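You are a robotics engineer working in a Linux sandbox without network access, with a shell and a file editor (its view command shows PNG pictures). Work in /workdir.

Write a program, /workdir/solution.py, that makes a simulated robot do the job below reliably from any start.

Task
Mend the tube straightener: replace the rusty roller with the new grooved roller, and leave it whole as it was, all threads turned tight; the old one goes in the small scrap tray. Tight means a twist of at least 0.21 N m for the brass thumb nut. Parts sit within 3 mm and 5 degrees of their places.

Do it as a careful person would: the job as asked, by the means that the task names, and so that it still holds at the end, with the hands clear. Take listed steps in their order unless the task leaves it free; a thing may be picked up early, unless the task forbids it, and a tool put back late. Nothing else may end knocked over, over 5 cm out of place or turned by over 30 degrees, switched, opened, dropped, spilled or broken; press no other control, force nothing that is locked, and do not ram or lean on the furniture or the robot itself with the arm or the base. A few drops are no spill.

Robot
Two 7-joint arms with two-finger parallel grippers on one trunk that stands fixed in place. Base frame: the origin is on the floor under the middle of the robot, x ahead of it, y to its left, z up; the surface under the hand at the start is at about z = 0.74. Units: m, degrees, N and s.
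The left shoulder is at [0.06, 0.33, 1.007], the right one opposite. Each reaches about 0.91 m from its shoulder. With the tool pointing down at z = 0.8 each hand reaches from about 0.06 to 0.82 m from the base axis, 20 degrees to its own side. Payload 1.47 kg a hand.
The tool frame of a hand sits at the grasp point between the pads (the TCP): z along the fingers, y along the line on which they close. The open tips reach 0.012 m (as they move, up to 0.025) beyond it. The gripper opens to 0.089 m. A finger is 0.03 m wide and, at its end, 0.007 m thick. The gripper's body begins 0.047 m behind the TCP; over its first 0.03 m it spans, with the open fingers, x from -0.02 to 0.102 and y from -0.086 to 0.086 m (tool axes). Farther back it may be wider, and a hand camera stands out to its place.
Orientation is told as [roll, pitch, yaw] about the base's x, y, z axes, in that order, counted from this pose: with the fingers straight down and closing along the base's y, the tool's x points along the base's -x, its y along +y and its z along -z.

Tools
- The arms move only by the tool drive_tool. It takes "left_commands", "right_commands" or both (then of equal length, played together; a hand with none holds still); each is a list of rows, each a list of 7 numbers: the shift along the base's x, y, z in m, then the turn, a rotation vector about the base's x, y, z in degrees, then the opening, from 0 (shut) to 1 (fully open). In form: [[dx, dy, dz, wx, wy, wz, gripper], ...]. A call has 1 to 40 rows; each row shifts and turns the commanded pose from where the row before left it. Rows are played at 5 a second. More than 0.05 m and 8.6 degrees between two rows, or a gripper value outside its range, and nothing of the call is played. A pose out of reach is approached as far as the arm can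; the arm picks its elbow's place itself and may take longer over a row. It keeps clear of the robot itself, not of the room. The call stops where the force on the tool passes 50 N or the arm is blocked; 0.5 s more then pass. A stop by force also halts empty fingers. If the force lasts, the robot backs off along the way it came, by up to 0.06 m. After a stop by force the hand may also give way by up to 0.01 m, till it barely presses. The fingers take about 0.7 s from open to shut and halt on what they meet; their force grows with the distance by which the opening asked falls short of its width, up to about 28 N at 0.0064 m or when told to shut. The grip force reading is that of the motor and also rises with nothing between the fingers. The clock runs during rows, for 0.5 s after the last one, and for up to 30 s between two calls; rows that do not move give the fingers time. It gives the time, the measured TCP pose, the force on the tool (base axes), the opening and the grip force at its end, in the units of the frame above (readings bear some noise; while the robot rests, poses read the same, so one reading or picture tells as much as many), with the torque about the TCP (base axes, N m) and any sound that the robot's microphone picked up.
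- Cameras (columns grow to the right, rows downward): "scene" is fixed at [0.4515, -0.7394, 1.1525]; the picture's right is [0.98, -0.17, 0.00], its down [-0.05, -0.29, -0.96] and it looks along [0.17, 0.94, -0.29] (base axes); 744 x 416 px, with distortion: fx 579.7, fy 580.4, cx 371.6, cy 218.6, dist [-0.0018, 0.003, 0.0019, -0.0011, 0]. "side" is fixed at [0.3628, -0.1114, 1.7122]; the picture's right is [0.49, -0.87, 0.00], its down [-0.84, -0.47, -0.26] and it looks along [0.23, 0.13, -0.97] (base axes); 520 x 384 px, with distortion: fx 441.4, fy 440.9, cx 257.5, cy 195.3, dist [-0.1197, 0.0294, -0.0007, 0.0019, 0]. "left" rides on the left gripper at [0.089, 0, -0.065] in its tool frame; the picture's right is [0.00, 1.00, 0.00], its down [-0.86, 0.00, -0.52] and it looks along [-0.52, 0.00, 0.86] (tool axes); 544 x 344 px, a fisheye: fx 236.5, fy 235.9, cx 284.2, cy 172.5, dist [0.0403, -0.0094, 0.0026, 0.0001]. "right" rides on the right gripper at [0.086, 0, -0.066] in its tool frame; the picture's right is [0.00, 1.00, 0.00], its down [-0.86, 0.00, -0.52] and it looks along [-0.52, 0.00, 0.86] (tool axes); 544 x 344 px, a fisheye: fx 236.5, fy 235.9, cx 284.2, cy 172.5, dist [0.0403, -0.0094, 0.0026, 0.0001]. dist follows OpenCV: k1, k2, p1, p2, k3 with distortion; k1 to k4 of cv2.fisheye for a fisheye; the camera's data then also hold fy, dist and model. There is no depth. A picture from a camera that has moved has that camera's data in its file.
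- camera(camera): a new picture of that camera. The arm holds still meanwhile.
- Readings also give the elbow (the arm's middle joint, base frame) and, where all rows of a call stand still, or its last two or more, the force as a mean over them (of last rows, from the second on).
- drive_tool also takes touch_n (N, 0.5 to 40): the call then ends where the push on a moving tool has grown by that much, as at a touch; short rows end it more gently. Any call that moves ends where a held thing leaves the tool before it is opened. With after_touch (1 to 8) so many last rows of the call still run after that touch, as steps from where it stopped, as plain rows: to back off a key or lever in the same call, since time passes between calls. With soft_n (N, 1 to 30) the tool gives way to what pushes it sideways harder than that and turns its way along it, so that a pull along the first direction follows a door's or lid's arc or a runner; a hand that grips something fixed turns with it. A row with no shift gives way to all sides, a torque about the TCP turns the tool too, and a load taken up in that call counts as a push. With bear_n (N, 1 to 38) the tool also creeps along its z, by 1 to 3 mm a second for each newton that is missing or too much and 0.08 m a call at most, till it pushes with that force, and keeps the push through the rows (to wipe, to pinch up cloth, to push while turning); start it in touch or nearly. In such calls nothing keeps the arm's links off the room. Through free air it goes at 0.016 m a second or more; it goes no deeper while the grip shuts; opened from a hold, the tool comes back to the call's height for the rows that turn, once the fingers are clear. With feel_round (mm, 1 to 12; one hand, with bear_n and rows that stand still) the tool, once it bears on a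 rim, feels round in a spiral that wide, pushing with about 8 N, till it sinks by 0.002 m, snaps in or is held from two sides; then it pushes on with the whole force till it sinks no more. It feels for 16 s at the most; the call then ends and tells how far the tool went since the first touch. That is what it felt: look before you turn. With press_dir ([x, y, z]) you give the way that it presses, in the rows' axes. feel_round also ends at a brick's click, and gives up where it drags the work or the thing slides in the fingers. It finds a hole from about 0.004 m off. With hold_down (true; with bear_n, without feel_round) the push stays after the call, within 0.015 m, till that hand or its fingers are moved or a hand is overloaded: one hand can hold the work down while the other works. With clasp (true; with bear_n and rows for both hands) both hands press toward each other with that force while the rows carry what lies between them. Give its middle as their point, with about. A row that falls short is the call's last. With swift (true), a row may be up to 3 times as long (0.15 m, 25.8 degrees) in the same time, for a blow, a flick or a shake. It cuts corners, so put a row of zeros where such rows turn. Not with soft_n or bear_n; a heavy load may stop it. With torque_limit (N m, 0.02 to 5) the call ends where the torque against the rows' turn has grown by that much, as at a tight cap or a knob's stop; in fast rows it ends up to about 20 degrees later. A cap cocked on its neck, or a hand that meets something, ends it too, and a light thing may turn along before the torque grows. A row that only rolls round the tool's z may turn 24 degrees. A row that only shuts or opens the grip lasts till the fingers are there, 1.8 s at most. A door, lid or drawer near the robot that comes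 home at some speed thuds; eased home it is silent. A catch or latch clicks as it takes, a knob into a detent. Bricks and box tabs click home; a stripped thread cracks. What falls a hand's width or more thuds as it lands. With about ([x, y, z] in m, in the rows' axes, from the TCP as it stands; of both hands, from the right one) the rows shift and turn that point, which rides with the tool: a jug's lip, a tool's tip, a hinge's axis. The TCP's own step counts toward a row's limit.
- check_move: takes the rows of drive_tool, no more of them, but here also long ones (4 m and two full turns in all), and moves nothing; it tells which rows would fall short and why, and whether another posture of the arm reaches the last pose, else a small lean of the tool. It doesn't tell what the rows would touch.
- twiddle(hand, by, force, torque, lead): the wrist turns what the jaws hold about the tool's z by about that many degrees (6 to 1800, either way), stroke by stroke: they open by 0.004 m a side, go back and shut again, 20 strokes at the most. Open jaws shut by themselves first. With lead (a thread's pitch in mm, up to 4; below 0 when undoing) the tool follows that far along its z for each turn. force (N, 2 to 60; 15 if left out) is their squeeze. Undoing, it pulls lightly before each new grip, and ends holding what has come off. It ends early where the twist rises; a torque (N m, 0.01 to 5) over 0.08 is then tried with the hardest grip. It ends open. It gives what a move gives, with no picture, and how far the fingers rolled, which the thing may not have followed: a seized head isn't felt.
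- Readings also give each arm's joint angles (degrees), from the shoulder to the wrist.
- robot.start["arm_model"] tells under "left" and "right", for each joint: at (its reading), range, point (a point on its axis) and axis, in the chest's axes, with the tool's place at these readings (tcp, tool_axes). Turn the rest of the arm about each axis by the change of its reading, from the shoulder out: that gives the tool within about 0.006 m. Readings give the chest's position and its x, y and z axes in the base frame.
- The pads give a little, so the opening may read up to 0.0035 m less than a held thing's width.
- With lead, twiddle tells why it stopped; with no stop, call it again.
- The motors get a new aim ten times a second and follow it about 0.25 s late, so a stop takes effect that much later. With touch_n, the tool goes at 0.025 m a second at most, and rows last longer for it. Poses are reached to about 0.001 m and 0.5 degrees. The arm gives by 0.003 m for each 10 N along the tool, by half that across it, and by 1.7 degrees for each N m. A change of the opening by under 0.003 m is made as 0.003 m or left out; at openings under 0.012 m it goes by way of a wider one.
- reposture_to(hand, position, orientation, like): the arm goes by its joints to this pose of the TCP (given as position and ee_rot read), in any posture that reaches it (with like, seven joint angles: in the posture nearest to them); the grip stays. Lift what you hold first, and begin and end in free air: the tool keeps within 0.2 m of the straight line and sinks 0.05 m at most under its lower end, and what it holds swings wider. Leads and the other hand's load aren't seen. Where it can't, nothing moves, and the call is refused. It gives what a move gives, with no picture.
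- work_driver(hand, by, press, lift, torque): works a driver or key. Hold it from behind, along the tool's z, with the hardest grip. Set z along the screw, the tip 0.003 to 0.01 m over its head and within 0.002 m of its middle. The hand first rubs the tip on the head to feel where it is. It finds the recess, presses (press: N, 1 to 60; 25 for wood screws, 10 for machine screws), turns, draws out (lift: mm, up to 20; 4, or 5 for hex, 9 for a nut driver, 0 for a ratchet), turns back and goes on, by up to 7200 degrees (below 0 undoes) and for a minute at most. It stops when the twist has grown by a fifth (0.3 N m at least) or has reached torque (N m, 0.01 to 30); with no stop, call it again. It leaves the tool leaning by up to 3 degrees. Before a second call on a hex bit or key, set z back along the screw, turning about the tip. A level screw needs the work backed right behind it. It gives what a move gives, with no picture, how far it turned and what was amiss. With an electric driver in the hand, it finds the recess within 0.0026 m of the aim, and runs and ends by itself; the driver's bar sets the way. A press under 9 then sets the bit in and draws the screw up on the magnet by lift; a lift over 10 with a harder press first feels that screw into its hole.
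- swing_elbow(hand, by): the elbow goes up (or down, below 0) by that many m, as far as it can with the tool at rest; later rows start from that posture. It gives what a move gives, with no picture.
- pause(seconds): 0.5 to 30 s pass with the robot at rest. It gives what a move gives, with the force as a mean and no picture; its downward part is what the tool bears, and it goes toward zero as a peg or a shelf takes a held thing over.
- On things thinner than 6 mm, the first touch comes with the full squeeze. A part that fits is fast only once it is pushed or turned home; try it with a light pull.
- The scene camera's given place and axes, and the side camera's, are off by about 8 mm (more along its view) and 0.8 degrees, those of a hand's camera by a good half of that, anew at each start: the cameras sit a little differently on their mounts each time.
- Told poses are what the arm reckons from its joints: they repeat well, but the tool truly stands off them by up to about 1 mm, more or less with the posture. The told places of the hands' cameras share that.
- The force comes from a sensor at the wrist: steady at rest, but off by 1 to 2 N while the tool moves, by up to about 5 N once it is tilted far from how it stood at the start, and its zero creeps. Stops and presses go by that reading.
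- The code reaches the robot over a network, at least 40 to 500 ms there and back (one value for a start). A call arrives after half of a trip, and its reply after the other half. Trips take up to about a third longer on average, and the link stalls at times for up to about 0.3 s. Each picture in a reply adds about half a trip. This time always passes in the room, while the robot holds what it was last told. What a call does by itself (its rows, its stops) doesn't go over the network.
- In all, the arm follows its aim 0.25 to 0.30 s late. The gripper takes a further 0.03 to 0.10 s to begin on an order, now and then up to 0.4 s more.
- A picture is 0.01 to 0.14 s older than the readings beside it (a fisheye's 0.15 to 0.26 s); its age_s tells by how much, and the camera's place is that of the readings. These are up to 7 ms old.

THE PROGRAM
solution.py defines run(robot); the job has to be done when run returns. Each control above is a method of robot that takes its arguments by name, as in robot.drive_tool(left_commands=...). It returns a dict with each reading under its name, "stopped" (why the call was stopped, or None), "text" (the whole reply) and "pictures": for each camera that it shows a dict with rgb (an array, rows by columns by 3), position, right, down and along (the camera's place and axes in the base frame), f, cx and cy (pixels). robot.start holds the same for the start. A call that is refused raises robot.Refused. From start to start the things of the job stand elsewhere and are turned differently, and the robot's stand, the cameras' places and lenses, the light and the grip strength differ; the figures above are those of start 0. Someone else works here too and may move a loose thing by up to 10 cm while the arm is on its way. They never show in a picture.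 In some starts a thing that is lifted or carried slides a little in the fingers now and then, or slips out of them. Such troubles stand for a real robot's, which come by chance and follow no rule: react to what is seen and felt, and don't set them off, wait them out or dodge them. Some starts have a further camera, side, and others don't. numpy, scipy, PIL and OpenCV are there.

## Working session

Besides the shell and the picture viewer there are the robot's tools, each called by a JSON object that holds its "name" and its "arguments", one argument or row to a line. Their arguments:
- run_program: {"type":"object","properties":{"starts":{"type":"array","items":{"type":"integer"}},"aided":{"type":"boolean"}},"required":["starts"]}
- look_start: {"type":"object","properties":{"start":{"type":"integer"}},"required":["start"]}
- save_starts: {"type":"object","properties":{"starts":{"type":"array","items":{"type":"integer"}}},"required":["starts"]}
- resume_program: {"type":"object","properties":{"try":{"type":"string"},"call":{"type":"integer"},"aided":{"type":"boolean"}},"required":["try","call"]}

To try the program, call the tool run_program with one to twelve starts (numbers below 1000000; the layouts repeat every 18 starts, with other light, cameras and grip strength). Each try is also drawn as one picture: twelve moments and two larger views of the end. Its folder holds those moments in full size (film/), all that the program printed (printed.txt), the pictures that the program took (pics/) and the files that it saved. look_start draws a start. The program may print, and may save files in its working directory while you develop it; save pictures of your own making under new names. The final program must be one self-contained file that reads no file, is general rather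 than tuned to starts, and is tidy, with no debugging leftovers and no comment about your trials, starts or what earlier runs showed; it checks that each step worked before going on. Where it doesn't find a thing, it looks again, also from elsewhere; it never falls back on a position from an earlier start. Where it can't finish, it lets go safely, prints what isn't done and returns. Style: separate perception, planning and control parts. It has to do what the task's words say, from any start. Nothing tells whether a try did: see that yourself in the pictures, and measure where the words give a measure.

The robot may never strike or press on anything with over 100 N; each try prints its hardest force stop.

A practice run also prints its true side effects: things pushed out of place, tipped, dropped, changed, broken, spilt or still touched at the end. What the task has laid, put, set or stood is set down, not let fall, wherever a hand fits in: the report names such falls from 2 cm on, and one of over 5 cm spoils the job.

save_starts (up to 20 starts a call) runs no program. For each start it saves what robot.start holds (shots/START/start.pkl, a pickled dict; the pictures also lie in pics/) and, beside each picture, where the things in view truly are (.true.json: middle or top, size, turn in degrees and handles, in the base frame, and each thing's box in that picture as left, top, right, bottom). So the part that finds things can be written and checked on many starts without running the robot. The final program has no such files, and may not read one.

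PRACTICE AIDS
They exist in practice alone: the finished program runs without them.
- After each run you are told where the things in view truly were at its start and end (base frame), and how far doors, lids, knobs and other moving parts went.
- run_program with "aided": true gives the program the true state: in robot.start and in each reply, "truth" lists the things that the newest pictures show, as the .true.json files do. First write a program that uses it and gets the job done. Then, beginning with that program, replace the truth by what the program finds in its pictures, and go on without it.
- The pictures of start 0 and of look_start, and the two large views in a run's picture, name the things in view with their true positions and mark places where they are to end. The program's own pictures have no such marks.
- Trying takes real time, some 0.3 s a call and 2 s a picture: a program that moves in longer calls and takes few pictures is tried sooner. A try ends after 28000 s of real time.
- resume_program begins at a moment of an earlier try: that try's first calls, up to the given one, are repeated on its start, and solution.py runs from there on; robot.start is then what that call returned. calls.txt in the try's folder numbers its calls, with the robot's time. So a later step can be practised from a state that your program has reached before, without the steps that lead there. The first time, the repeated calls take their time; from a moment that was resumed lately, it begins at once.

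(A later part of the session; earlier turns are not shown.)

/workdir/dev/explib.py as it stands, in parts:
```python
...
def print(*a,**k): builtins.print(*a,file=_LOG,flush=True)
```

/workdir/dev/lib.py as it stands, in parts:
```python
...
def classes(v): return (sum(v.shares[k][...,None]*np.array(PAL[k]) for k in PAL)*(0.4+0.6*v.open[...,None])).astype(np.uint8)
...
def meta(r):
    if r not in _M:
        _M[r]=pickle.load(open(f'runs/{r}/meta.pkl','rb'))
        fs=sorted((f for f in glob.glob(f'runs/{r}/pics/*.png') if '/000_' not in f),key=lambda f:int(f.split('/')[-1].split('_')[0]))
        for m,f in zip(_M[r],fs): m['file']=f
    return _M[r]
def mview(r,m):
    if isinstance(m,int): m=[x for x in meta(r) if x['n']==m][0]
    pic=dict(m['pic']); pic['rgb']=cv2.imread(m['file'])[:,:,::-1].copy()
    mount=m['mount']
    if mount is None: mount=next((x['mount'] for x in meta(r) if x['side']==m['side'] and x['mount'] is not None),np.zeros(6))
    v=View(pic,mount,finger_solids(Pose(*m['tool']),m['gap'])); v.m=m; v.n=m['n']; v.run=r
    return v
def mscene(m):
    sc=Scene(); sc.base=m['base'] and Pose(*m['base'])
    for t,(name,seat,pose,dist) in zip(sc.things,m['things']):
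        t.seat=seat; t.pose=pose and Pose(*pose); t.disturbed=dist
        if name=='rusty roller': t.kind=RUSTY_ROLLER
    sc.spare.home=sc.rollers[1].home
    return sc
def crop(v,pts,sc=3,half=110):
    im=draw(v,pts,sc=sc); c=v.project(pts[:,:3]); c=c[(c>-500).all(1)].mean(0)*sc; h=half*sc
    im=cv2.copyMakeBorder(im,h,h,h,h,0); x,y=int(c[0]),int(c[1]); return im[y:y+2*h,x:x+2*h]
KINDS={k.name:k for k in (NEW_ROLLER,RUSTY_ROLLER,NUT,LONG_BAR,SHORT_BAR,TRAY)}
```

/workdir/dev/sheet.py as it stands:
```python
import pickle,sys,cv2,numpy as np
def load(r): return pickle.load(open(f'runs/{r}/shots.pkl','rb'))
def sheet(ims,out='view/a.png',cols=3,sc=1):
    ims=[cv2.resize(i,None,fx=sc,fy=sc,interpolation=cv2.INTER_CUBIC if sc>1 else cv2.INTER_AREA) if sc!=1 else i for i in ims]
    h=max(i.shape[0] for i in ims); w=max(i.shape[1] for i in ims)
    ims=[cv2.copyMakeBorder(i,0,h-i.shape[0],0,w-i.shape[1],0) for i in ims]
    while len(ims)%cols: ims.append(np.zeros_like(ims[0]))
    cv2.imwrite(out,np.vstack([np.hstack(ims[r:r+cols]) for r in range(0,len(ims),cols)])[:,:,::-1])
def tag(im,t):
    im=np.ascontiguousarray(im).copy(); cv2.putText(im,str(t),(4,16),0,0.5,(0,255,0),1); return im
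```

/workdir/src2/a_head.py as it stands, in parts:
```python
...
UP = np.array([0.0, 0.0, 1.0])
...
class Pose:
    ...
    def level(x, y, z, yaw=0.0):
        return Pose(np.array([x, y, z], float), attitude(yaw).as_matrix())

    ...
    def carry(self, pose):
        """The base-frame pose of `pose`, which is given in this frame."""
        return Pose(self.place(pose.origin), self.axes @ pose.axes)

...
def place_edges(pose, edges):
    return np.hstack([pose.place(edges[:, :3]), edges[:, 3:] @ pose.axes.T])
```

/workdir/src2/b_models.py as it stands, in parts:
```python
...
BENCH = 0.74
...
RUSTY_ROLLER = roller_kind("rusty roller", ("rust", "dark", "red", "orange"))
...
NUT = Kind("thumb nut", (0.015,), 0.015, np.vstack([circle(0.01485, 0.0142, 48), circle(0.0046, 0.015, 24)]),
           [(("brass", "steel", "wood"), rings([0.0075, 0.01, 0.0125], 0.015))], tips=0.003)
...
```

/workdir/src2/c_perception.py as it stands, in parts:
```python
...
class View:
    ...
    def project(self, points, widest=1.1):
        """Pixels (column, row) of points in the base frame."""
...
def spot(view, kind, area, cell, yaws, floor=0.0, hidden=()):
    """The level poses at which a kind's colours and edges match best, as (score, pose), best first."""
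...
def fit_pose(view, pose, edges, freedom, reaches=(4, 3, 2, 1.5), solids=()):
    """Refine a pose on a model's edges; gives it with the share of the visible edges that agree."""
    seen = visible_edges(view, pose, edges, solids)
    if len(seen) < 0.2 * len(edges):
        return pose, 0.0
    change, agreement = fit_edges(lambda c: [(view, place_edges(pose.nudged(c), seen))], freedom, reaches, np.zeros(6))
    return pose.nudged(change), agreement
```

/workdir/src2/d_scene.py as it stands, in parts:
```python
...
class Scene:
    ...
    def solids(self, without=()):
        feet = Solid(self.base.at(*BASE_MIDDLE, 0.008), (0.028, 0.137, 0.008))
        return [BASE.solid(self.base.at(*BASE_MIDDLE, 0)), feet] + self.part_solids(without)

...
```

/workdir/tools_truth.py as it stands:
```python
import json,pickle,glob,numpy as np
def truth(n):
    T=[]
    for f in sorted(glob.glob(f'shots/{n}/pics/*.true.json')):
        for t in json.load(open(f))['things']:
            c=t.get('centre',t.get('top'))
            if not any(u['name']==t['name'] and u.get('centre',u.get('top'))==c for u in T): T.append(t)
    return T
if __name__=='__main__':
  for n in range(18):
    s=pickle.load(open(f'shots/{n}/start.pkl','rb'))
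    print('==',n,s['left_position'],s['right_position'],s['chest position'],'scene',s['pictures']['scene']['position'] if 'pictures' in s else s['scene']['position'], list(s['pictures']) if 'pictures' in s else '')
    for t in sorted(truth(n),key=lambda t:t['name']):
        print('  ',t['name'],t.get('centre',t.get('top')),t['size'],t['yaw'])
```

View /workdir/view/a.png

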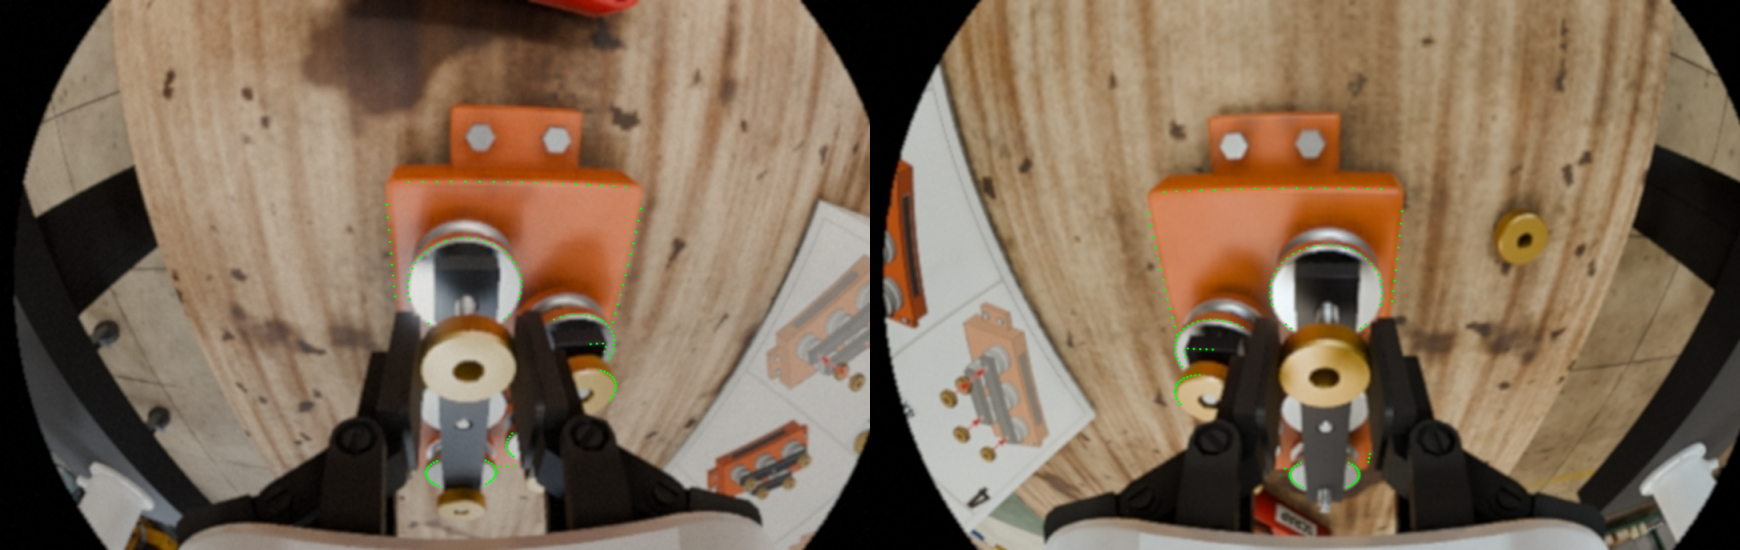

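```bash
cd /workdir; f(){ sed -E 's/ q \[[^]]*\]//; s/^ +//' | cut -c1-210; }; echo 43; grep -B14 -A3 "missed the thumb" runs/017_start43/log.txt | head -20 | f; echo 48; sed -n '/> scrap/,$p' runs/017_start48/log.txt | grep -E "look|find|plan|^ *[!<]|stopped" | head -48 | f
cat > dev/t9.py <<'E'
exec(open('dev/lib.py').read())
ims=[]
for r,n in [(43,413),(41,286)]:
    v=mview(f'017_start{r}',n); m=v.m; p=Pose(*m['tool']).carry(Pose(*m['hold'])); k=KINDS[m['things'][m['load']][0]]
    ims.append(tag(crop(v,place_edges(p,k.edges),*((5,45) if k is NUT else (2,112))),(r,n)))
for r,n0,name in [(43,397,'brass'),(60,375,'brass'),(57,279,'long')]:
    for m in [m for m in meta(f'017_start{r}') if m['n']>n0][:2]:
        v=mview(f'017_start{r}',m); t=[t for t in m['truth'] if name in t['name'] and t['tilt']>20][0]; print(t)
        ims.append(tag(crop(v,np.array([t['centre']]),*((5,45) if name=='brass' else (2,112))),(r,m['n'])))
sheet(ims,'view/a.png',4)
E
python dev/t9.py
```

```text
43
> insist f thumb nut
> fasten thumb nut
> put_on thumb nut
> fetch thumb nut f
> take thumb nut f
> approach thumb nut f
= plan_pick -> Grip(right [0.5086 -0.1740 0.7678] y-95 t0 g0.054)
#356 t712 r n5  p [0.5089, -0.1746, 0.8702] e [0.3, 0.1, -95.3] F [-0.2, -0.5, -0.4] Mz 0.0 gap 0.0544 gf 0.1  
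* look 358 brass[0.508, -0.174, 0.748]/0
= find thumb nut view358 (0.5086,-0.174,0.015,0.015) 0 () -> (0.7144,<0.5085 -0.1737 0.7400 y-0.0 l0.0>)
#359 t714 r n1  p [0.509, -0.1733, 0.8698] e [0.2, 0.0, -95.3] F [-0.1, -0.6, -0.6] Mz -0.01 gap 0.0544 gf 0.0  
#360 t718 r n21 {'touch_n': 5.0} p [0.5086, -0.1735, 0.7665] e [0.0, -0.1, -95.3] F [-0.2, -0.5, -0.3] Mz 0.0 gap 0.0544 gf 0.1  
< approach Grip(right [0.5085 -0.1737 0.7678] y-95 t0 g0.054)
#361 t720 r n1  p [0.5086, -0.1734, 0.7666] e [0.0, -0.1, -95.3] F [-0.2, -0.6, -0.3] Mz -0.01 gap 0.0 gf 22.6  
! take Trouble('the fingers missed the thumb nut')
! fetch Trouble('the fingers missed the thumb nut')
! put_on Trouble('the fingers missed the thumb nut')
! fasten Trouble('the fingers missed the thumb nut')
> recover thumb nut
#362 t721 r n1  p [0.5086, -0.1735, 0.7666] e [0.0, -0.1, -95.3] F [-0.3, -0.5, -0.3] Mz -0.01 gap 0.0421 gf 0.1  
48
= plan_pick -> Grip(right [0.5633 -0.1225 0.7975] y-180 t0 g0.058)
* look 207 rusty[0.564, -0.124, 0.783]/0
< approach Grip(right [0.5631 -0.1222 0.7975] y-180 t0 g0.058)
* look 213 rusty[0.563, -0.123, 0.854]/0
< take right
< fetch right
= plan_place -> None
= plan_place -> (Grip(right [0.4976 0.1979 0.7665] y-90 t0 g0.058),<0.4976 0.1979 0.7400 y0.2 l0.0>)
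#217 t348 r n9 {'touch_n': 3.0} p [0.4972, 0.1988, 0.7673] e [0.0, 0.0, -89.4] F [0.3, 0.1, -2.1] Mz 0.0 gap 0.046 gf 27.5 stopped in row 7 (right hand): TOUCH 
< set_down True
* look 226 small[0.629, 0.128, 0.758]/0
= find scrap tray view226 (0.6288,0.1299,0.015,0.015) 0 () -> (0.9103,<0.6290 0.1293 0.7400 y173.8 l0.0>)
= find rusty roller view226 (0.4963,0.1978,0.015,0.015) 0 () -> (0.08084,<0.5078 0.1857 0.7400 y-0.0 l0.0>)
= find rusty roller view226 (0.4963,0.1978,0.13,0.13) 0 () -> (0.08084,<0.5078 0.1857 0.7400 y-0.0 l0.0>)
* look 230 rusty[0.498, 0.198, 0.752]/0
= find rusty roller view230 (0.62,0,0.3,0.56) -> (0.04369,<0.6612 0.1708 0.7400 y-0.0 l0.0>)
= find rusty roller view230 (0.5876,-0.1221,0.12,0.12) 0.03 -> (0,None)
= find rusty roller view230 (0.5876,-0.1221,0.12,0.12) 0.055 -> (0,None)
= find rusty roller view230 (0.5876,-0.1221,0.12,0.12) 0.066 -> (0,None)
* look 234 rusty[0.498, 0.198, 0.752]/0
= find rusty roller view234 (0.62,0,0.3,0.56) -> (0.4789,<0.4981 0.1993 0.7400 y-0.0 l0.0>)
= find rusty roller view234 (0.5876,-0.1221,0.12,0.12) 0.03 -> (0.1332,<0.5496 -0.0265 0.7700 y-0.0 l0.0>)
= find rusty roller view234 (0.5876,-0.1221,0.12,0.12) 0.055 -> (0.09733,<0.5715 -0.0140 0.7950 y-0.0 l0.0>)
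= find rusty roller view234 (0.5876,-0.1221,0.12,0.12) 0.066 -> (0.0932,<0.5602 -0.0021 0.8060 y-0.0 l0.0>)
! check_scrap Trouble('the rusty roller is not in the tray')
! scrap Trouble('the rusty roller is not in the tray')
* look 239 rusty[0.498, 0.198, 0.752]/0
= find rusty roller view239 (0.62,0,0.3,0.56) -> (0.04516,<0.6616 0.1694 0.7400 y-0.0 l0.0>)
= find rusty roller view239 (0.5876,-0.1221,0.12,0.12) 0.03 -> (0,None)
= find rusty roller view239 (0.5876,-0.1221,0.12,0.12) 0.055 -> (0,None)
= find rusty roller view239 (0.5876,-0.1221,0.12,0.12) 0.066 -> (0,None)
* look 243 rusty[0.498, 0.198, 0.752]/0
= find rusty roller view243 (0.62,0,0.3,0.56) -> (0.4693,<0.4983 0.1992 0.7400 y-0.0 l0.0>)
= find rusty roller view243 (0.5876,-0.1221,0.12,0.12) 0.03 -> (0.1135,<0.5963 -0.0014 0.7700 y-0.0 l0.0>)
= find rusty roller view243 (0.5876,-0.1221,0.12,0.12) 0.055 -> (0.08748,<0.5311 -0.0039 0.7950 y-0.0 l0.0>)
= find rusty roller view243 (0.5876,-0.1221,0.12,0.12) 0.066 -> (0.08903,<0.5607 -0.0018 0.8060 y-0.0 l0.0>)
= plan_pick -> Grip(left [0.4983 0.1992 0.7665] y90 t0 g0.070)
* look 247 rusty[0.498, 0.198, 0.752]/0
= find rusty roller view247 (0.4983,0.1992,0.015,0.015) 0 () -> (0.2205,<0.4982 0.1992 0.7400 y-0.0 l0.0>)
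= find rusty roller view247 (0.4983,0.1992,0.13,0.13) 0 () -> (0.2205,<0.4982 0.1992 0.7400 y-0.0 l0.0>)
* look 251 rusty[0.498, 0.198, 0.752]/0
= find rusty roller view251 (0.62,0,0.3,0.56) -> (0.2602,<0.4981 0.1990 0.7400 y-0.0 l0.0>)
= find rusty roller view251 (0.5876,-0.1221,0.12,0.12) 0.03 -> (0,None)
= find rusty roller view251 (0.5876,-0.1221,0.12,0.12) 0.055 -> (0,None)
= find rusty roller view251 (0.5876,-0.1221,0.12,0.12) 0.066 -> (0,None)
* look 255 rusty[0.498, 0.198, 0.752]/0
= find rusty roller view255 (0.62,0,0.3,0.56) -> (0.4658,<0.4984 0.1991 0.7400 y-0.0 l0.0>)
= find rusty roller view255 (0.5876,-0.1221,0.12,0.12) 0.03 -> (0.09966,<0.5969 -0.0248 0.7700 y-0.0 l0.0>)
{'name': 'brass thumb nut', 'centre': [0.467, -0.099, 0.747], 'size': [0.03, 0.03, 0.015], 'yaw': 74.0, 'tilt': 180, 'foot_top_z': [0.74, 0.755]}
{'name': 'brass thumb nut', 'centre': [0.467, -0.099, 0.747], 'size': [0.03, 0.03, 0.015], 'yaw': 74.0, 'tilt': 180, 'foot_top_z': [0.74, 0.755]}
{'name': 'brass thumb nut', 'centre': [0.437, -0.192, 0.755], 'size': [0.03, 0.03, 0.015], 'yaw': 129.0, 'tilt': 90, 'foot_top_z': [0.736, 0.775]}
{'name': 'brass thumb nut', 'centre': [0.437, -0.192, 0.755], 'size': [0.03, 0.03, 0.015], 'yaw': 129.0, 'tilt': 90, 'foot_top_z': [0.736, 0.775]}
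{'name': 'long tie bar', 'centre': [0.468, 0.135, 0.752], 'size': [0.176, 0.024, 0.01], 'yaw': -90.0, 'tilt': 90, 'foot_top_z': [0.74, 0.764]}
{'name': 'long tie bar', 'centre': [0.468, 0.135, 0.752], 'size': [0.176, 0.024, 0.01], 'yaw': -90.0, 'tilt': 90, 'foot_top_z': [0.74, 0.764]}
```

View /workdir/view/a.png

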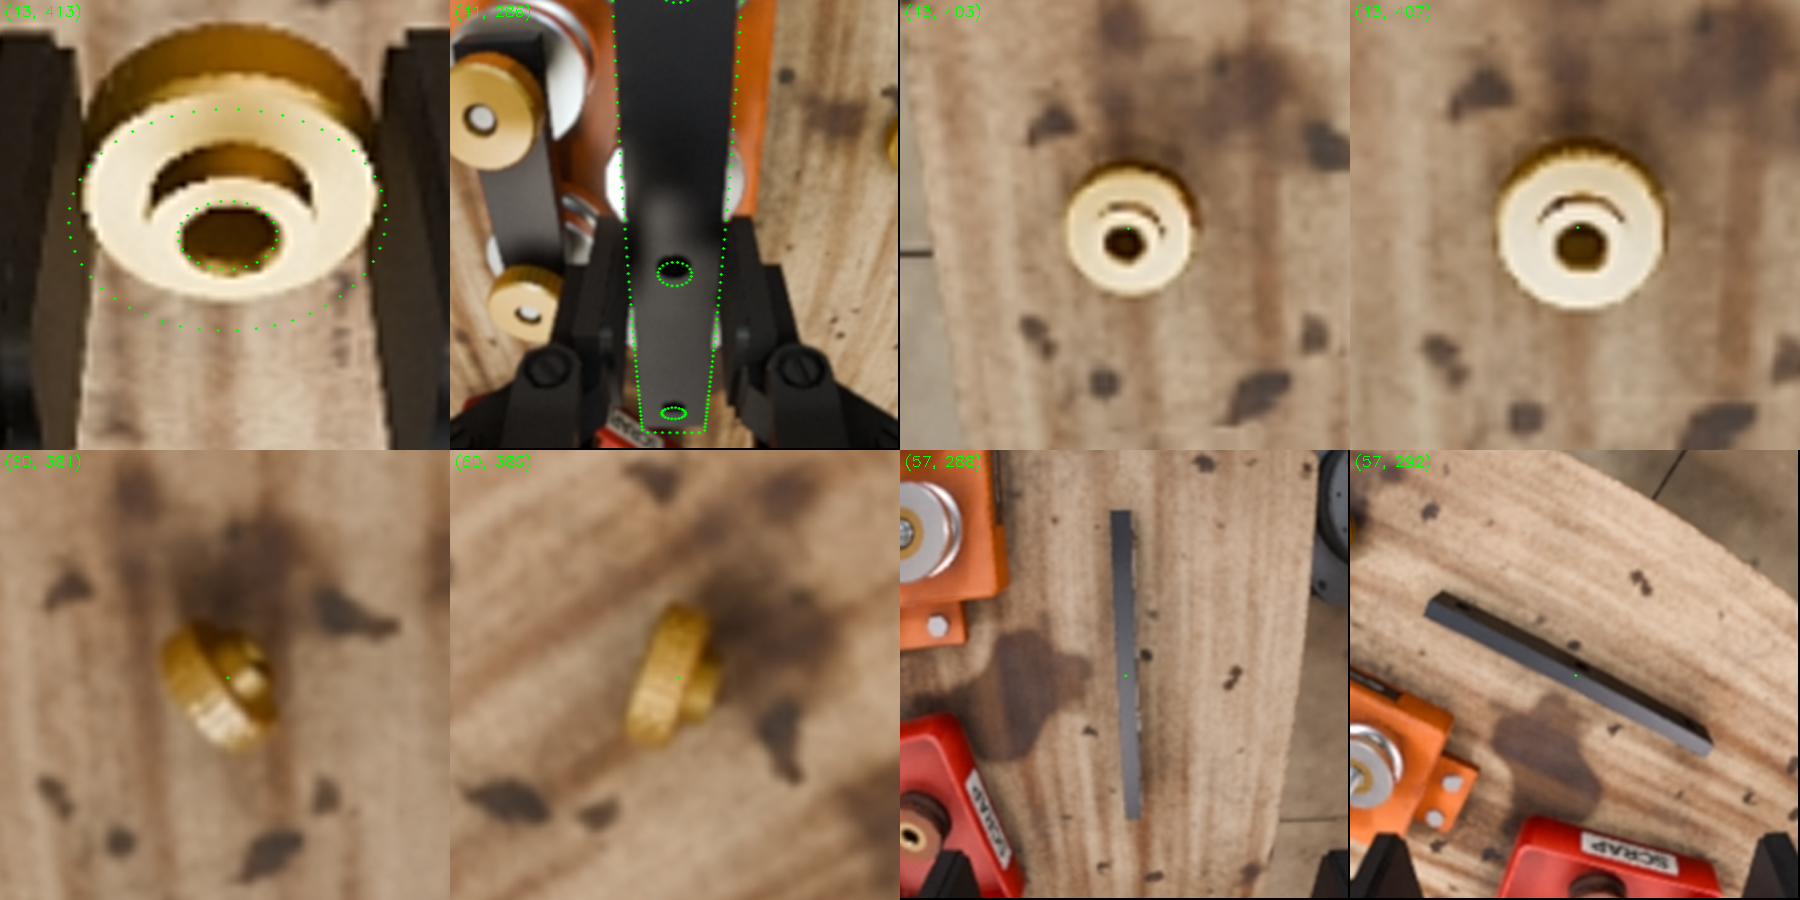

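```bash
cd /workdir
cat > dev/t9.py <<'E'
exec(open('dev/lib.py').read())
ims=[]
for n in (226,230,234,247,251):
    v=mview('017_start48',n); sc=mscene(v.m); p=Pose.level(.498,.199,BENCH); c=v.project(p.origin[None]+.02*UP)[0].astype(int)
    print(n,spot(v,RUSTY_ROLLER,(.498,.199,.005,.005),.0012,[0.],0,sc.solids([sc.rollers[1]]))[0][0],fit_pose(v,p,RUSTY_ROLLER.edges,[.004,.004,0,0,0,0])[1])
    for im in (v.rgb,classes(v)): ims.append(tag(cv2.resize(cv2.copyMakeBorder(im,60,60,60,60,0)[c[1]:c[1]+120,c[0]:c[0]+120],None,fx=3,fy=3,interpolation=cv2.INTER_CUBIC),n))
sheet(ims[::2]+ims[1::2],'view/a.png',5)
E
python dev/t9.py
```

```text
226 0.24668920040130615 0.6131209314900228
230 0.3230716586112976 0.7914764963009185
234 0.6477463841438293 0.7470688984220423
247 0.27332550287246704 0.8030320115131903
251 0.3308867812156677 0.7982786228881935
```

View /workdir/view/a.png

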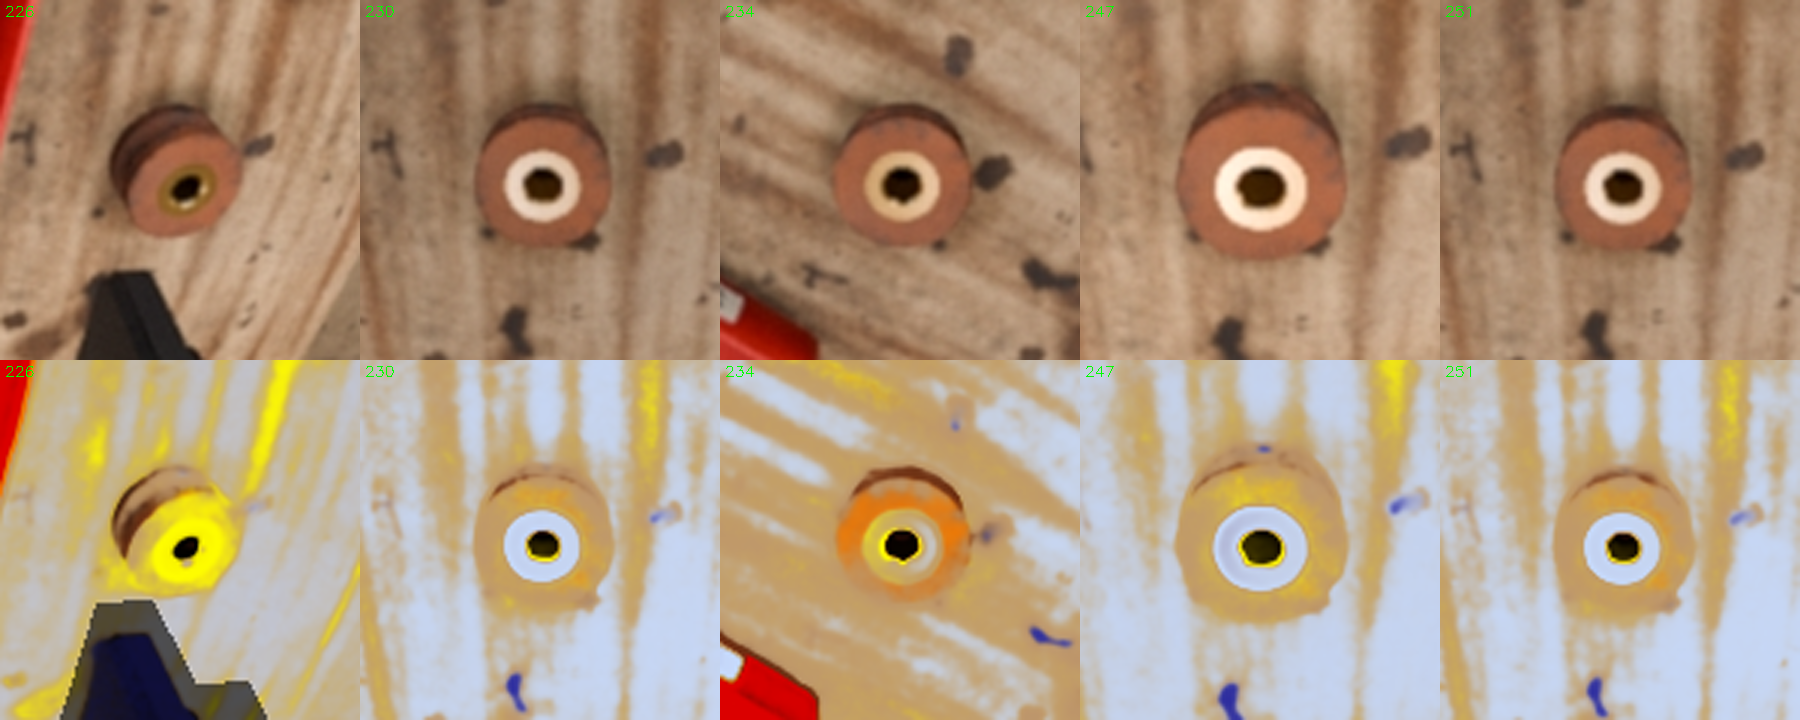

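```bash
cd /workdir && ls && wc -l src2/*.py && cat build.sh && cat src2/a_head.py src2/b_models.py
```

```text
build.sh
dev
pics
runs
shots
solution.py
src
src2
src2_v1
start0
tools_truth.py
view
  134 src2/a_head.py
   94 src2/b_models.py
  216 src2/c_perception.py
  178 src2/d_scene.py
  150 src2/e_planning.py
  165 src2/f_control.py
  386 src2/g_job.py
 1323 total
#!/bin/bash
# build.sh [dev] [extra files]
cd /workdir; cat src2/*.py > solution.py
if [ "$1" = dev ]; then shift; cat dev/hooks.py "$@" >> solution.py; fi
python -c "import ast;ast.parse(open('solution.py').read())" && wc -l solution.py
"""Mend the tube straightener: swap its rusty roller for the new one and do all nuts up tight.

Models describe the parts, perception finds them in the hand cameras' pictures, planning picks
hands, grips and places, control moves the hands, and the job strings the steps together.
Lengths are in metres and angles in degrees, in the robot's base frame.
"""
import math
from dataclasses import dataclass

import cv2
import numpy as np
from scipy.spatial.transform import Rotation


class Trouble(Exception):
    """A step did not work."""


# ======================================================================================
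# Geometry
# ======================================================================================

UP = np.array([0.0, 0.0, 1.0])
TOOL_DOWN = np.diag([-1.0, 1.0, -1.0])


def attitude(yaw, tilt=0.0):
    """A lean about y, then a turn about the vertical. A positive tilt raises a hand's camera."""
    return Rotation.from_euler("yz", [tilt, yaw], degrees=True)


def wrap(angle, period=360.0):
    return (angle + period / 2) % period - period / 2


def apart(a, b):
    """Level distance between two points."""
    return math.hypot(a[0] - b[0], a[1] - b[1])


@dataclass
class Pose:
    origin: np.ndarray
    axes: np.ndarray

    @staticmethod
    def level(x, y, z, yaw=0.0):
        return Pose(np.array([x, y, z], float), attitude(yaw).as_matrix())

    @property
    def yaw(self):
        return math.degrees(math.atan2(-self.axes[0, 1], self.axes[1, 1]))

    @property
    def lean(self):
        return math.degrees(math.acos(min(1.0, abs(self.axes[2, 2]))))

    def place(self, points):
        return np.asarray(points, float) @ self.axes.T + self.origin

    def local(self, points):
        return (np.asarray(points, float) - self.origin) @ self.axes

    def at(self, x, y, z):
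        return Pose(self.place([x, y, z]), self.axes)

    def carry(self, pose):
        """The base-frame pose of `pose`, which is given in this frame."""
        return Pose(self.place(pose.origin), self.axes @ pose.axes)

    def relative(self, pose):
        return Pose(self.local(pose.origin), self.axes.T @ pose.axes)

    def nudged(self, change):
        """This pose after a shift and a small turn (rotation vector, rad), both in its own axes."""
        return Pose(self.place(change[:3]), self.axes @ Rotation.from_rotvec(change[3:]).as_matrix())


@dataclass
class Solid:
    """A box (three half sizes) or a cylinder (radius and half height) about the middle of `pose`."""
    pose: Pose
    half: tuple

    @property
    def top(self):
        return self.pose.origin[2] + self.half[-1]

    def distance(self, points):
        p = np.abs(self.pose.local(points))
        if len(self.half) == 2:
            p = np.stack([np.hypot(p[..., 0], p[..., 1]), p[..., 2]], -1)
        p = p - self.half
        return np.linalg.norm(np.maximum(p, 0), axis=-1) + np.minimum(p.max(-1), 0)

    def outline(self, spacing=0.008):
        """Points on its upright sides."""
        rim = circle(self.half[0], 0, 24) if len(self.half) == 2 else rectangle(self.half, 0, spacing, 0)
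        return self.pose.place(np.vstack([rim[:, :3] + z * UP for z in spread(self.half[-1], spacing)]))


def distance_to(solids, points):
    nearest = np.full(np.shape(points)[:-1], np.inf)
    for solid in solids:
        nearest = np.minimum(nearest, solid.distance(points))
    return nearest


def spread(half, spacing):
    return np.linspace(-half, half, int(2 * half / spacing) + 2)


def circle(radius, z, count, middle=(0.0, 0.0)):
    """Points of a level circle, as rows of position and direction."""
    a = (np.arange(count) + 0.5) * 2 * np.pi / count
    c, s, o = np.cos(a), np.sin(a), np.zeros(count)
    return np.stack([middle[0] + radius * c, middle[1] + radius * s, o + z, -s, c, o], -1)


def rings(radii, z, middle=(0.0, 0.0)):
    return np.vstack([circle(radius, z, 8 + int(1500 * radius), middle) for radius in radii])


def rectangle(half, z, spacing, corner=0.002, middle=(0.0, 0.0)):
    """Points of a level rectangle without its corners, as rows of position and direction."""
    rows = []
    for side in (-1, 1):
        rows += [[side * half[0], y, z, 0, side, 0] for y in spread(half[1] - corner, spacing)]
        rows += [[x, side * half[1], z, -side, 0, 0] for x in spread(half[0] - corner, spacing)]
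    return np.array(rows, float) + [*middle, 0, 0, 0, 0]


def place_edges(pose, edges):
    return np.hstack([pose.place(edges[:, :3]), edges[:, 3:] @ pose.axes.T])


# ======================================================================================
# Models
# ======================================================================================

BENCH = 0.74
WORK_AREA = (0.62, 0.0, 0.30, 0.56)      # middle and half sizes of the bench within reach
FULL_GAP = 0.089

# The straightener's frame: origin on the bench under the middle pin of the long row,
# x toward the short row, y along the rows.
LONG_ROW = [(0.0, -0.072), (0.0, 0.0), (0.0, 0.072)]
SHORT_ROW = [(0.049, -0.036), (0.049, 0.036)]
STUDS = [LONG_ROW[0], LONG_ROW[2], *SHORT_ROW]
BASE_MIDDLE = (0.0245, 0.0)
ROLLER_SEAT, BAR_SEAT, NUT_SEAT, STUD_TOP = 0.031, 0.056, 0.066, 0.079
LEDGES = (0.03, 0.055, 0.066)            # tops of the plate, the rollers and the bars
NUT_PITCH = 0.00125
THREAD = 6 * NUT_PITCH                   # how far a nut rises before it is free
NUT_TWIST = 0.30                         # N m, with a margin over what counts as tight


@dataclass(eq=False)
class Kind:
    """A sort of part, in its own frame: origin in the middle of its foot, z up."""
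    name: str
    half: tuple          # radius, or half width and half length
    height: float
    edges: np.ndarray    # edges of its top
    pattern: list        # (colours, points) that tell it from its surroundings
    tips: float = 0.0    # how far over its foot the finger tips take it
    period: float = 0.0  # turn after which it looks the same; 0 if it is round

    @property
    def width(self):
        return 2 * self.half[0]

    def solid(self, pose):
        return Solid(pose.at(0, 0, self.height / 2), (*self.half, self.height / 2))


def roller_kind(name, colours):
    edges = np.vstack([circle(0.0228, 0.0233, 48), circle(0.01195, 0.024, 40), circle(0.0064, 0.024, 16)])
    return Kind(name, (0.023,), 0.024, edges, [(colours, rings([0.015, 0.018, 0.021], 0.024))], tips=0.003)


def bar_kind(name, length, holes):
    edges = np.vstack([rectangle((0.0119, length / 2 - 0.0001), 0.01, 0.003),
                       *[circle(0.0043, 0.01, 20, (0.0, y)) for y in holes]])
    pattern = [(("black", "dark", "steel"), rectangle((0.008, length / 2 - 0.004), 0.01, 0.004))]
    return Kind(name, (0.012, length / 2), 0.01, edges, pattern, tips=0.0018, period=180.0)


def base_pattern():
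    plate = np.vstack([rectangle((w, w + 0.05), 0.03, 0.006, middle=BASE_MIDDLE) for w in (0.04, 0.05)])
    bare = [min(apart(point, pin) for pin in LONG_ROW + SHORT_ROW) > 0.03 for point in plate]
    bars = [rectangle((0.005, 0.055), 0.066, 0.005), rectangle((0.005, 0.019), 0.066, 0.005, middle=(0.049, 0))]
    return [(("orange",), plate[bare]), (("black", "dark"), np.vstack(bars)),
            (("brass",), np.vstack([rings([0.009], 0.081, stud) for stud in STUDS])),
            (("wood",), rectangle((0.08, 0.15), 0.015, 0.008, middle=BASE_MIDDLE))]


NEW_ROLLER = roller_kind("new roller", ("steel", "brass", "wood", "black"))
RUSTY_ROLLER = roller_kind("rusty roller", ("rust", "dark", "red", "orange"))
LONG_BAR = bar_kind("long tie bar", 0.176, (-0.072, 0.0, 0.072))
SHORT_BAR = bar_kind("short tie bar", 0.104, ())
NUT = Kind("thumb nut", (0.015,), 0.015, np.vstack([circle(0.01485, 0.0142, 48), circle(0.0046, 0.015, 24)]),
           [(("brass", "steel", "wood"), rings([0.0075, 0.01, 0.0125], 0.015))], tips=0.003)
TRAY = Kind("scrap tray", (0.06, 0.075), 0.036, rectangle((0.06, 0.075), 0.0355, 0.005, 0.012),
            [(("red", "orange"), np.vstack([rectangle((0.054, 0.069), z, 0.006) for z in (0.005, 0.035)])),
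             (("red",), rectangle((0.056, 0.071), 0.03, 0.006)),
             (("wood", "steel", "brass", "dark", "rust"), rectangle((0.075, 0.09), 0.018, 0.006))], period=180.0)
TRAY_FLOOR = 0.004
BASE = Kind("straightener", (0.0577, 0.1087), 0.03, rectangle((0.0577, 0.1087), 0.0277, 0.006, 0.01, BASE_MIDDLE),
            base_pattern(), period=360.0)


def tip_reach(gap):
    """How far the finger tips stand out beyond the tool point at this opening."""
    return float(np.interp(gap, [0.024, 0.03, 0.046, 0.058, 0.075, 0.089],
                           [0.0254, 0.0248, 0.0235, 0.0215, 0.0175, 0.0124]))


def finger_solids(tool, gap):
    tip = tip_reach(gap)
    return [Solid(tool.at(0, side * (gap / 2 + thick), tip - back - long), (wide, thick, long))
            for side in (-1, 1)
            for wide, thick, back, long in ((0.016, 0.004, 0.0, 0.03), (0.016, 0.008, 0.018, 0.022),
                                            (0.018, 0.022, 0.044, 0.028))]


def palm_solid(tool):
    return Solid(tool.at(0.045, 0, -0.087), (0.065, 0.05, 0.04))
```

```bash
cd /workdir && cat src2/c_perception.py
```

```text
# ======================================================================================
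# Perception
# ======================================================================================

# Colours relative to the bench's wood: mean and spread of log(r/g), log(g/b) and log(g).
COLOURS = {
    "wood": ((-0.01, -0.01, -0.08), (0.075, 0.065, 0.33)),
    "orange": ((0.27, 0.19, -0.08), (0.11, 0.17, 0.25)),
    "red": ((0.75, 0.02, -0.6), (0.28, 0.14, 0.42)),
    "rust": ((0.22, 0.05, -0.85), (0.11, 0.1, 0.3)),
    "brass": ((-0.03, 0.26, 0.05), (0.07, 0.17, 0.27)),
    "steel": ((-0.17, -0.16, 0.15), (0.06, 0.07, 0.27)),
    "black": ((-0.21, -0.26, -0.85), (0.08, 0.08, 0.35)),
    "dark": ((0.0, 0.05, -1.45), (0.2, 0.28, 0.42)),
}
FAINT_EDGE = 3.0     # colour step a pixel (Lab) at which an edge counts half
AGREED = 0.45        # share of a model's edges that must lie on the picture's
LIKELY, SURE = 0.3, 0.42     # certainty needed of a thing where it is expected, and elsewhere


def bench_grid(area, cell):
    """Points of a level grid on the bench, with x down the rows; `area` is middle and half sizes."""
    x, y = (area[i] + cell * np.arange(-round(area[i + 2] / cell), round(area[i + 2] / cell) + 1) for i in (0, 1))
    return np.stack(np.broadcast_arrays(x[:, None], y[None], BENCH), -1)


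def pick_pixels(image, pixels):
    return cv2.remap(image, np.ascontiguousarray(pixels, np.float32), None, cv2.INTER_LINEAR)


def doubled(across, down):
    """Vectors of twice the angle, in which opposite directions are the same."""
    return np.stack([across ** 2 - down ** 2, 2 * across * down], -1)


def edge_tensor(image):
    """Per pixel, the doubled colour gradient and its energy."""
    across, down = (cv2.Sobel(image, -1, i, 1 - i, scale=1 / 8) for i in (1, 0))
    return doubled(across, down).sum(-2), np.sum(across ** 2 + down ** 2, -1)


class View:
    """One picture of a hand's fisheye camera. `mount` corrects its told pose (shift, turn in its own axes)."""

    def __init__(self, picture, mount, fingers):
        self.picture = picture
        self.rgb = np.asarray(picture["rgb"], np.uint8)
        self.lab = cv2.cvtColor(self.rgb.astype(np.float32) / 255, cv2.COLOR_RGB2Lab)
        self.smooth = cv2.GaussianBlur(self.lab, (0, 0), 0.6)
        direction, energy = edge_tensor(self.smooth)
        self.edge_field = direction / (energy + FAINT_EDGE ** 2)[..., None]
        self.told_axes = Rotation.from_matrix(
            np.array([picture["right"], picture["down"], picture["along"]], float)).as_matrix()
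        self.set_mount(mount)
        self.open = self.unhidden(fingers)
        self.shares = self.classify()

    def set_mount(self, mount):
        self.origin = np.asarray(self.picture["position"], float) + self.told_axes.T @ mount[:3]
        self.axes = Rotation.from_rotvec(mount[3:]).as_matrix() @ self.told_axes

    def project(self, points, widest=1.1):
        """Pixels (column, row) of points in the base frame."""
        pic = self.picture
        x, y, z = np.moveaxis((np.asarray(points) - self.origin) @ self.axes.T, -1, 0)
        r = np.hypot(x, y) + 1e-12
        angle = np.arctan2(r, z)
        scale = angle * np.polyval([*pic["dist"][3::-1], 1.0], np.minimum(angle, 1.3) ** 2) / r
        pixels = np.stack([pic["f"] * x * scale + pic["cx"], pic["fy"] * y * scale + pic["cy"]], -1)
        return np.where((angle < widest)[..., None], pixels, -1000.0)

    def unhidden(self, solids, level=0.0):
        """An image that is 1 where none of the solids hides, or stands on, a plane at this height."""
        mask = np.ones(self.rgb.shape[:2], np.float32)
        for solid in solids:
            pixels = self.project(np.maximum(solid.outline(), [-np.inf, -np.inf, level]), widest=math.pi)
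            cv2.fillConvexPoly(mask, cv2.convexHull(np.round(pixels).astype(np.int32)), 0.0)
        return cv2.erode(mask, np.ones((3, 3), np.uint8), borderValue=0)

    def shows(self, pixels):
        return pick_pixels(self.open, np.reshape(pixels, (-1, *np.shape(pixels)[-2:]))).reshape(
            np.shape(pixels)[:-1]) > 0.99

    def classify(self):
        """For each colour, an image of how likely each pixel is of it."""
        grid = bench_grid((*WORK_AREA[:2], 0.6 * WORK_AREA[2], 0.8 * WORK_AREA[3]), 0.01)
        pixels = self.project(grid)
        seen = self.shows(pixels)
        if not seen.any():
            raise Trouble("the camera does not see the bench")
        distance = np.linalg.norm(grid - self.origin, axis=-1)
        seen &= distance <= np.median(distance[seen])
        logs = np.log(cv2.GaussianBlur(self.rgb.astype(np.float32), (0, 0), 0.7) + 8)
        r, g, b = np.moveaxis(logs - np.median(pick_pixels(logs, pixels)[seen], 0), -1, 0)
        features = np.stack([r - g, g - b, g], -1)
        fits = {name: (1 + np.sum(((features - mean) / sigma) ** 2, -1) / 6) ** -4.5 / np.prod(sigma)
                for name, (mean, sigma) in COLOURS.items()}
        fits["wood"] *= 2.5
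        total = sum(fits.values())
        return {name: (fit / total).astype(np.float32) for name, fit in fits.items()}

    def share(self, colours, points):
        """How likely each point of a two-dimensional array shows one of the colours."""
        return pick_pixels(sum(self.shares[name] for name in colours), self.project(points))

    def level_edges(self, grid):
        """The edge field as it would lie on a level grid."""
        pixels = self.project(grid)
        direction, energy = edge_tensor(pick_pixels(self.smooth, pixels))
        strength = np.linalg.norm(pick_pixels(self.edge_field, pixels), axis=-1)
        return direction * (strength / (energy + 1e-6))[..., None]


def spot(view, kind, area, cell, yaws, floor=0.0, hidden=()):
    """The level poses at which a kind's colours and edges match best, as (score, pose), best first."""
    size = int(max(np.hypot(*points[:, :2].T).max() for _, points in [*kind.pattern, (None, kind.edges)]) / cell) + 2
    grid = bench_grid((*area[:2], area[2] + size * cell, area[3] + size * cell), cell) + floor * UP
    top = np.median(kind.edges[:, 2])
    clear = view.unhidden(hidden, BENCH + floor + top) * view.open

    def seen(z):
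        return pick_pixels(clear, view.project(grid + z * UP)) > 0.99

    def gather(image, points, weights):
        kernel = np.zeros((2 * size + 1, 2 * size + 1), np.float32)
        np.add.at(kernel, tuple(np.round(points[:, :2] / cell).astype(int).T + size), weights)
        return cv2.filter2D(np.float32(image), -1, kernel)[size:-size, size:-size]

    shares = [{z: np.where(seen(z), view.share(colours, grid + z * UP), 0.2) for z in np.unique(points[:, 2])}
              for colours, points in kind.pattern]
    field = view.level_edges(grid + top * UP) * seen(top)[..., None]
    scores = []
    for yaw in yaws:
        turned = Pose.level(0, 0, 0, yaw)
        edges = place_edges(turned, kind.edges)
        normals = doubled(edges[:, 3], -edges[:, 4]) / len(edges)
        layers = [sum(gather(field[..., i], edges, normals[:, i]) for i in (0, 1))]
        for (_, points), images in zip(kind.pattern, shares):
            layers.append(sum(gather(image, turned.place(points[points[:, 2] == z, :3]), 1 / len(points))
                              for z, image in images.items()))
        scores.append(np.exp(np.mean(np.log(np.maximum(layers, 0) + 0.05), 0)))
    best, turn = np.max(scores, 0), np.argmax(scores, 0)
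    peaks = np.argwhere(best >= cv2.dilate(best, np.ones((size | 1, size | 1), np.uint8)))
    peaks = sorted(map(tuple, peaks), key=lambda peak: -best[peak])[:3]
    return [(float(best[i, j]), Pose.level(*grid[i + size, j + size], yaws[turn[i, j]])) for i, j in peaks]


def visible_edges(view, pose, edges, solids):
    """Those of a model's edges that the camera sees past the fingers and the given solids."""
    points = pose.place(edges[:, :3])
    rays = view.origin - points
    along = points[:, None] + (rays / np.linalg.norm(rays, axis=1, keepdims=True))[:, None] * np.geomspace(
        0.003, 0.09, 24)[:, None]
    return edges[view.shows(view.project(points)) & (distance_to(solids, along).min(1) > 0)]


def find_edges(view, edges, reach):
    """For each model edge point, the nearest strong colour step across it: pixel, normal and strength."""
    pixels = view.project(edges[:, :3])
    along = view.project(edges[:, :3] + 1e-4 * edges[:, 3:]) - pixels
    along /= np.linalg.norm(along, axis=1, keepdims=True) + 1e-12
    normal = np.stack([along[:, 1], -along[:, 0]], -1)
    offsets = np.arange(-reach - 1, reach + 1.01, 0.25)
    across = pixels[:, None] + normal[:, None] * offsets[:, None]
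    profile = sum(pick_pixels(view.lab, across + along[:, None] * shift) for shift in (-1, 0, 1)) / 3
    step = np.linalg.norm(profile[:, 4:] - profile[:, :-4], axis=-1)
    offsets = offsets[2:-2]
    middle = step[:, 1:-1]
    peaks = (middle >= step[:, :-2]) & (middle > step[:, 2:])
    merit = peaks * np.minimum(middle, 25) * np.exp(-0.5 * (offsets[1:-1] / reach) ** 2)
    best, rows = merit.argmax(1) + 1, np.arange(len(edges))
    before, top, after = (step[rows, best + i] for i in (-1, 0, 1))
    fine = 0.125 * (after - before) / np.maximum(2 * top - before - after, 1e-6)
    found = pixels + normal * (offsets[best] + np.clip(fine, -0.25, 0.25))[:, None]
    alike = np.sum(pick_pixels(view.edge_field, found[None])[0] * doubled(*normal.T), -1)
    return found, normal, np.maximum(alike, 0) * (merit.max(1) > 0) * view.shows(found)


def settle(sights, matches, change, freedom, spread_px):
    """Robust least squares of `change` on fixed edge matches; `freedom` is each entry's prior spread."""
    free = np.flatnonzero(freedom)
    strength = np.concatenate([m[2] for m in matches])

    def misfit(c):
        return np.concatenate([np.sum((view.project(edges[:, :3], math.pi) - found) * normal, 1)
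                               for (view, edges), (found, normal, _) in zip(sights(c), matches)])

    for _ in range(4):
        residual = misfit(change)
        slopes = np.stack([(misfit(change + 1e-6 * np.eye(len(change))[i]) - residual) / 1e-6 for i in free], 1)
        weight = strength / (1 + (residual / spread_px) ** 2) ** 2
        prior = 1 / freedom[free] ** 2
        step = np.linalg.solve(slopes.T @ (slopes * weight[:, None]) + np.diag(prior),
                               -slopes.T @ (weight * residual) - prior * change[free])
        change = change.copy()
        change[free] += step
    return change, float(np.mean(strength * (np.abs(misfit(change)) < 1.0)))


def fit_edges(sights, freedom, reaches, change):
    """Fit `change` so that `sights(change)`, a list of (view, edges), lies on the pictures' edges."""
    for reach in reaches:
        matches = [find_edges(view, edges, reach) for view, edges in sights(change)]
        change, agreement = settle(sights, matches, change, np.asarray(freedom, float), max(0.8, reach / 2))
    return change, agreement


def fit_pose(view, pose, edges, freedom, reaches=(4, 3, 2, 1.5), solids=()):
    """Refine a pose on a model's edges; gives it with the share of the visible edges that agree."""
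    seen = visible_edges(view, pose, edges, solids)
    if len(seen) < 0.2 * len(edges):
        return pose, 0.0
    change, agreement = fit_edges(lambda c: [(view, place_edges(pose.nudged(c), seen))], freedom, reaches, np.zeros(6))
    return pose.nudged(change), agreement
```

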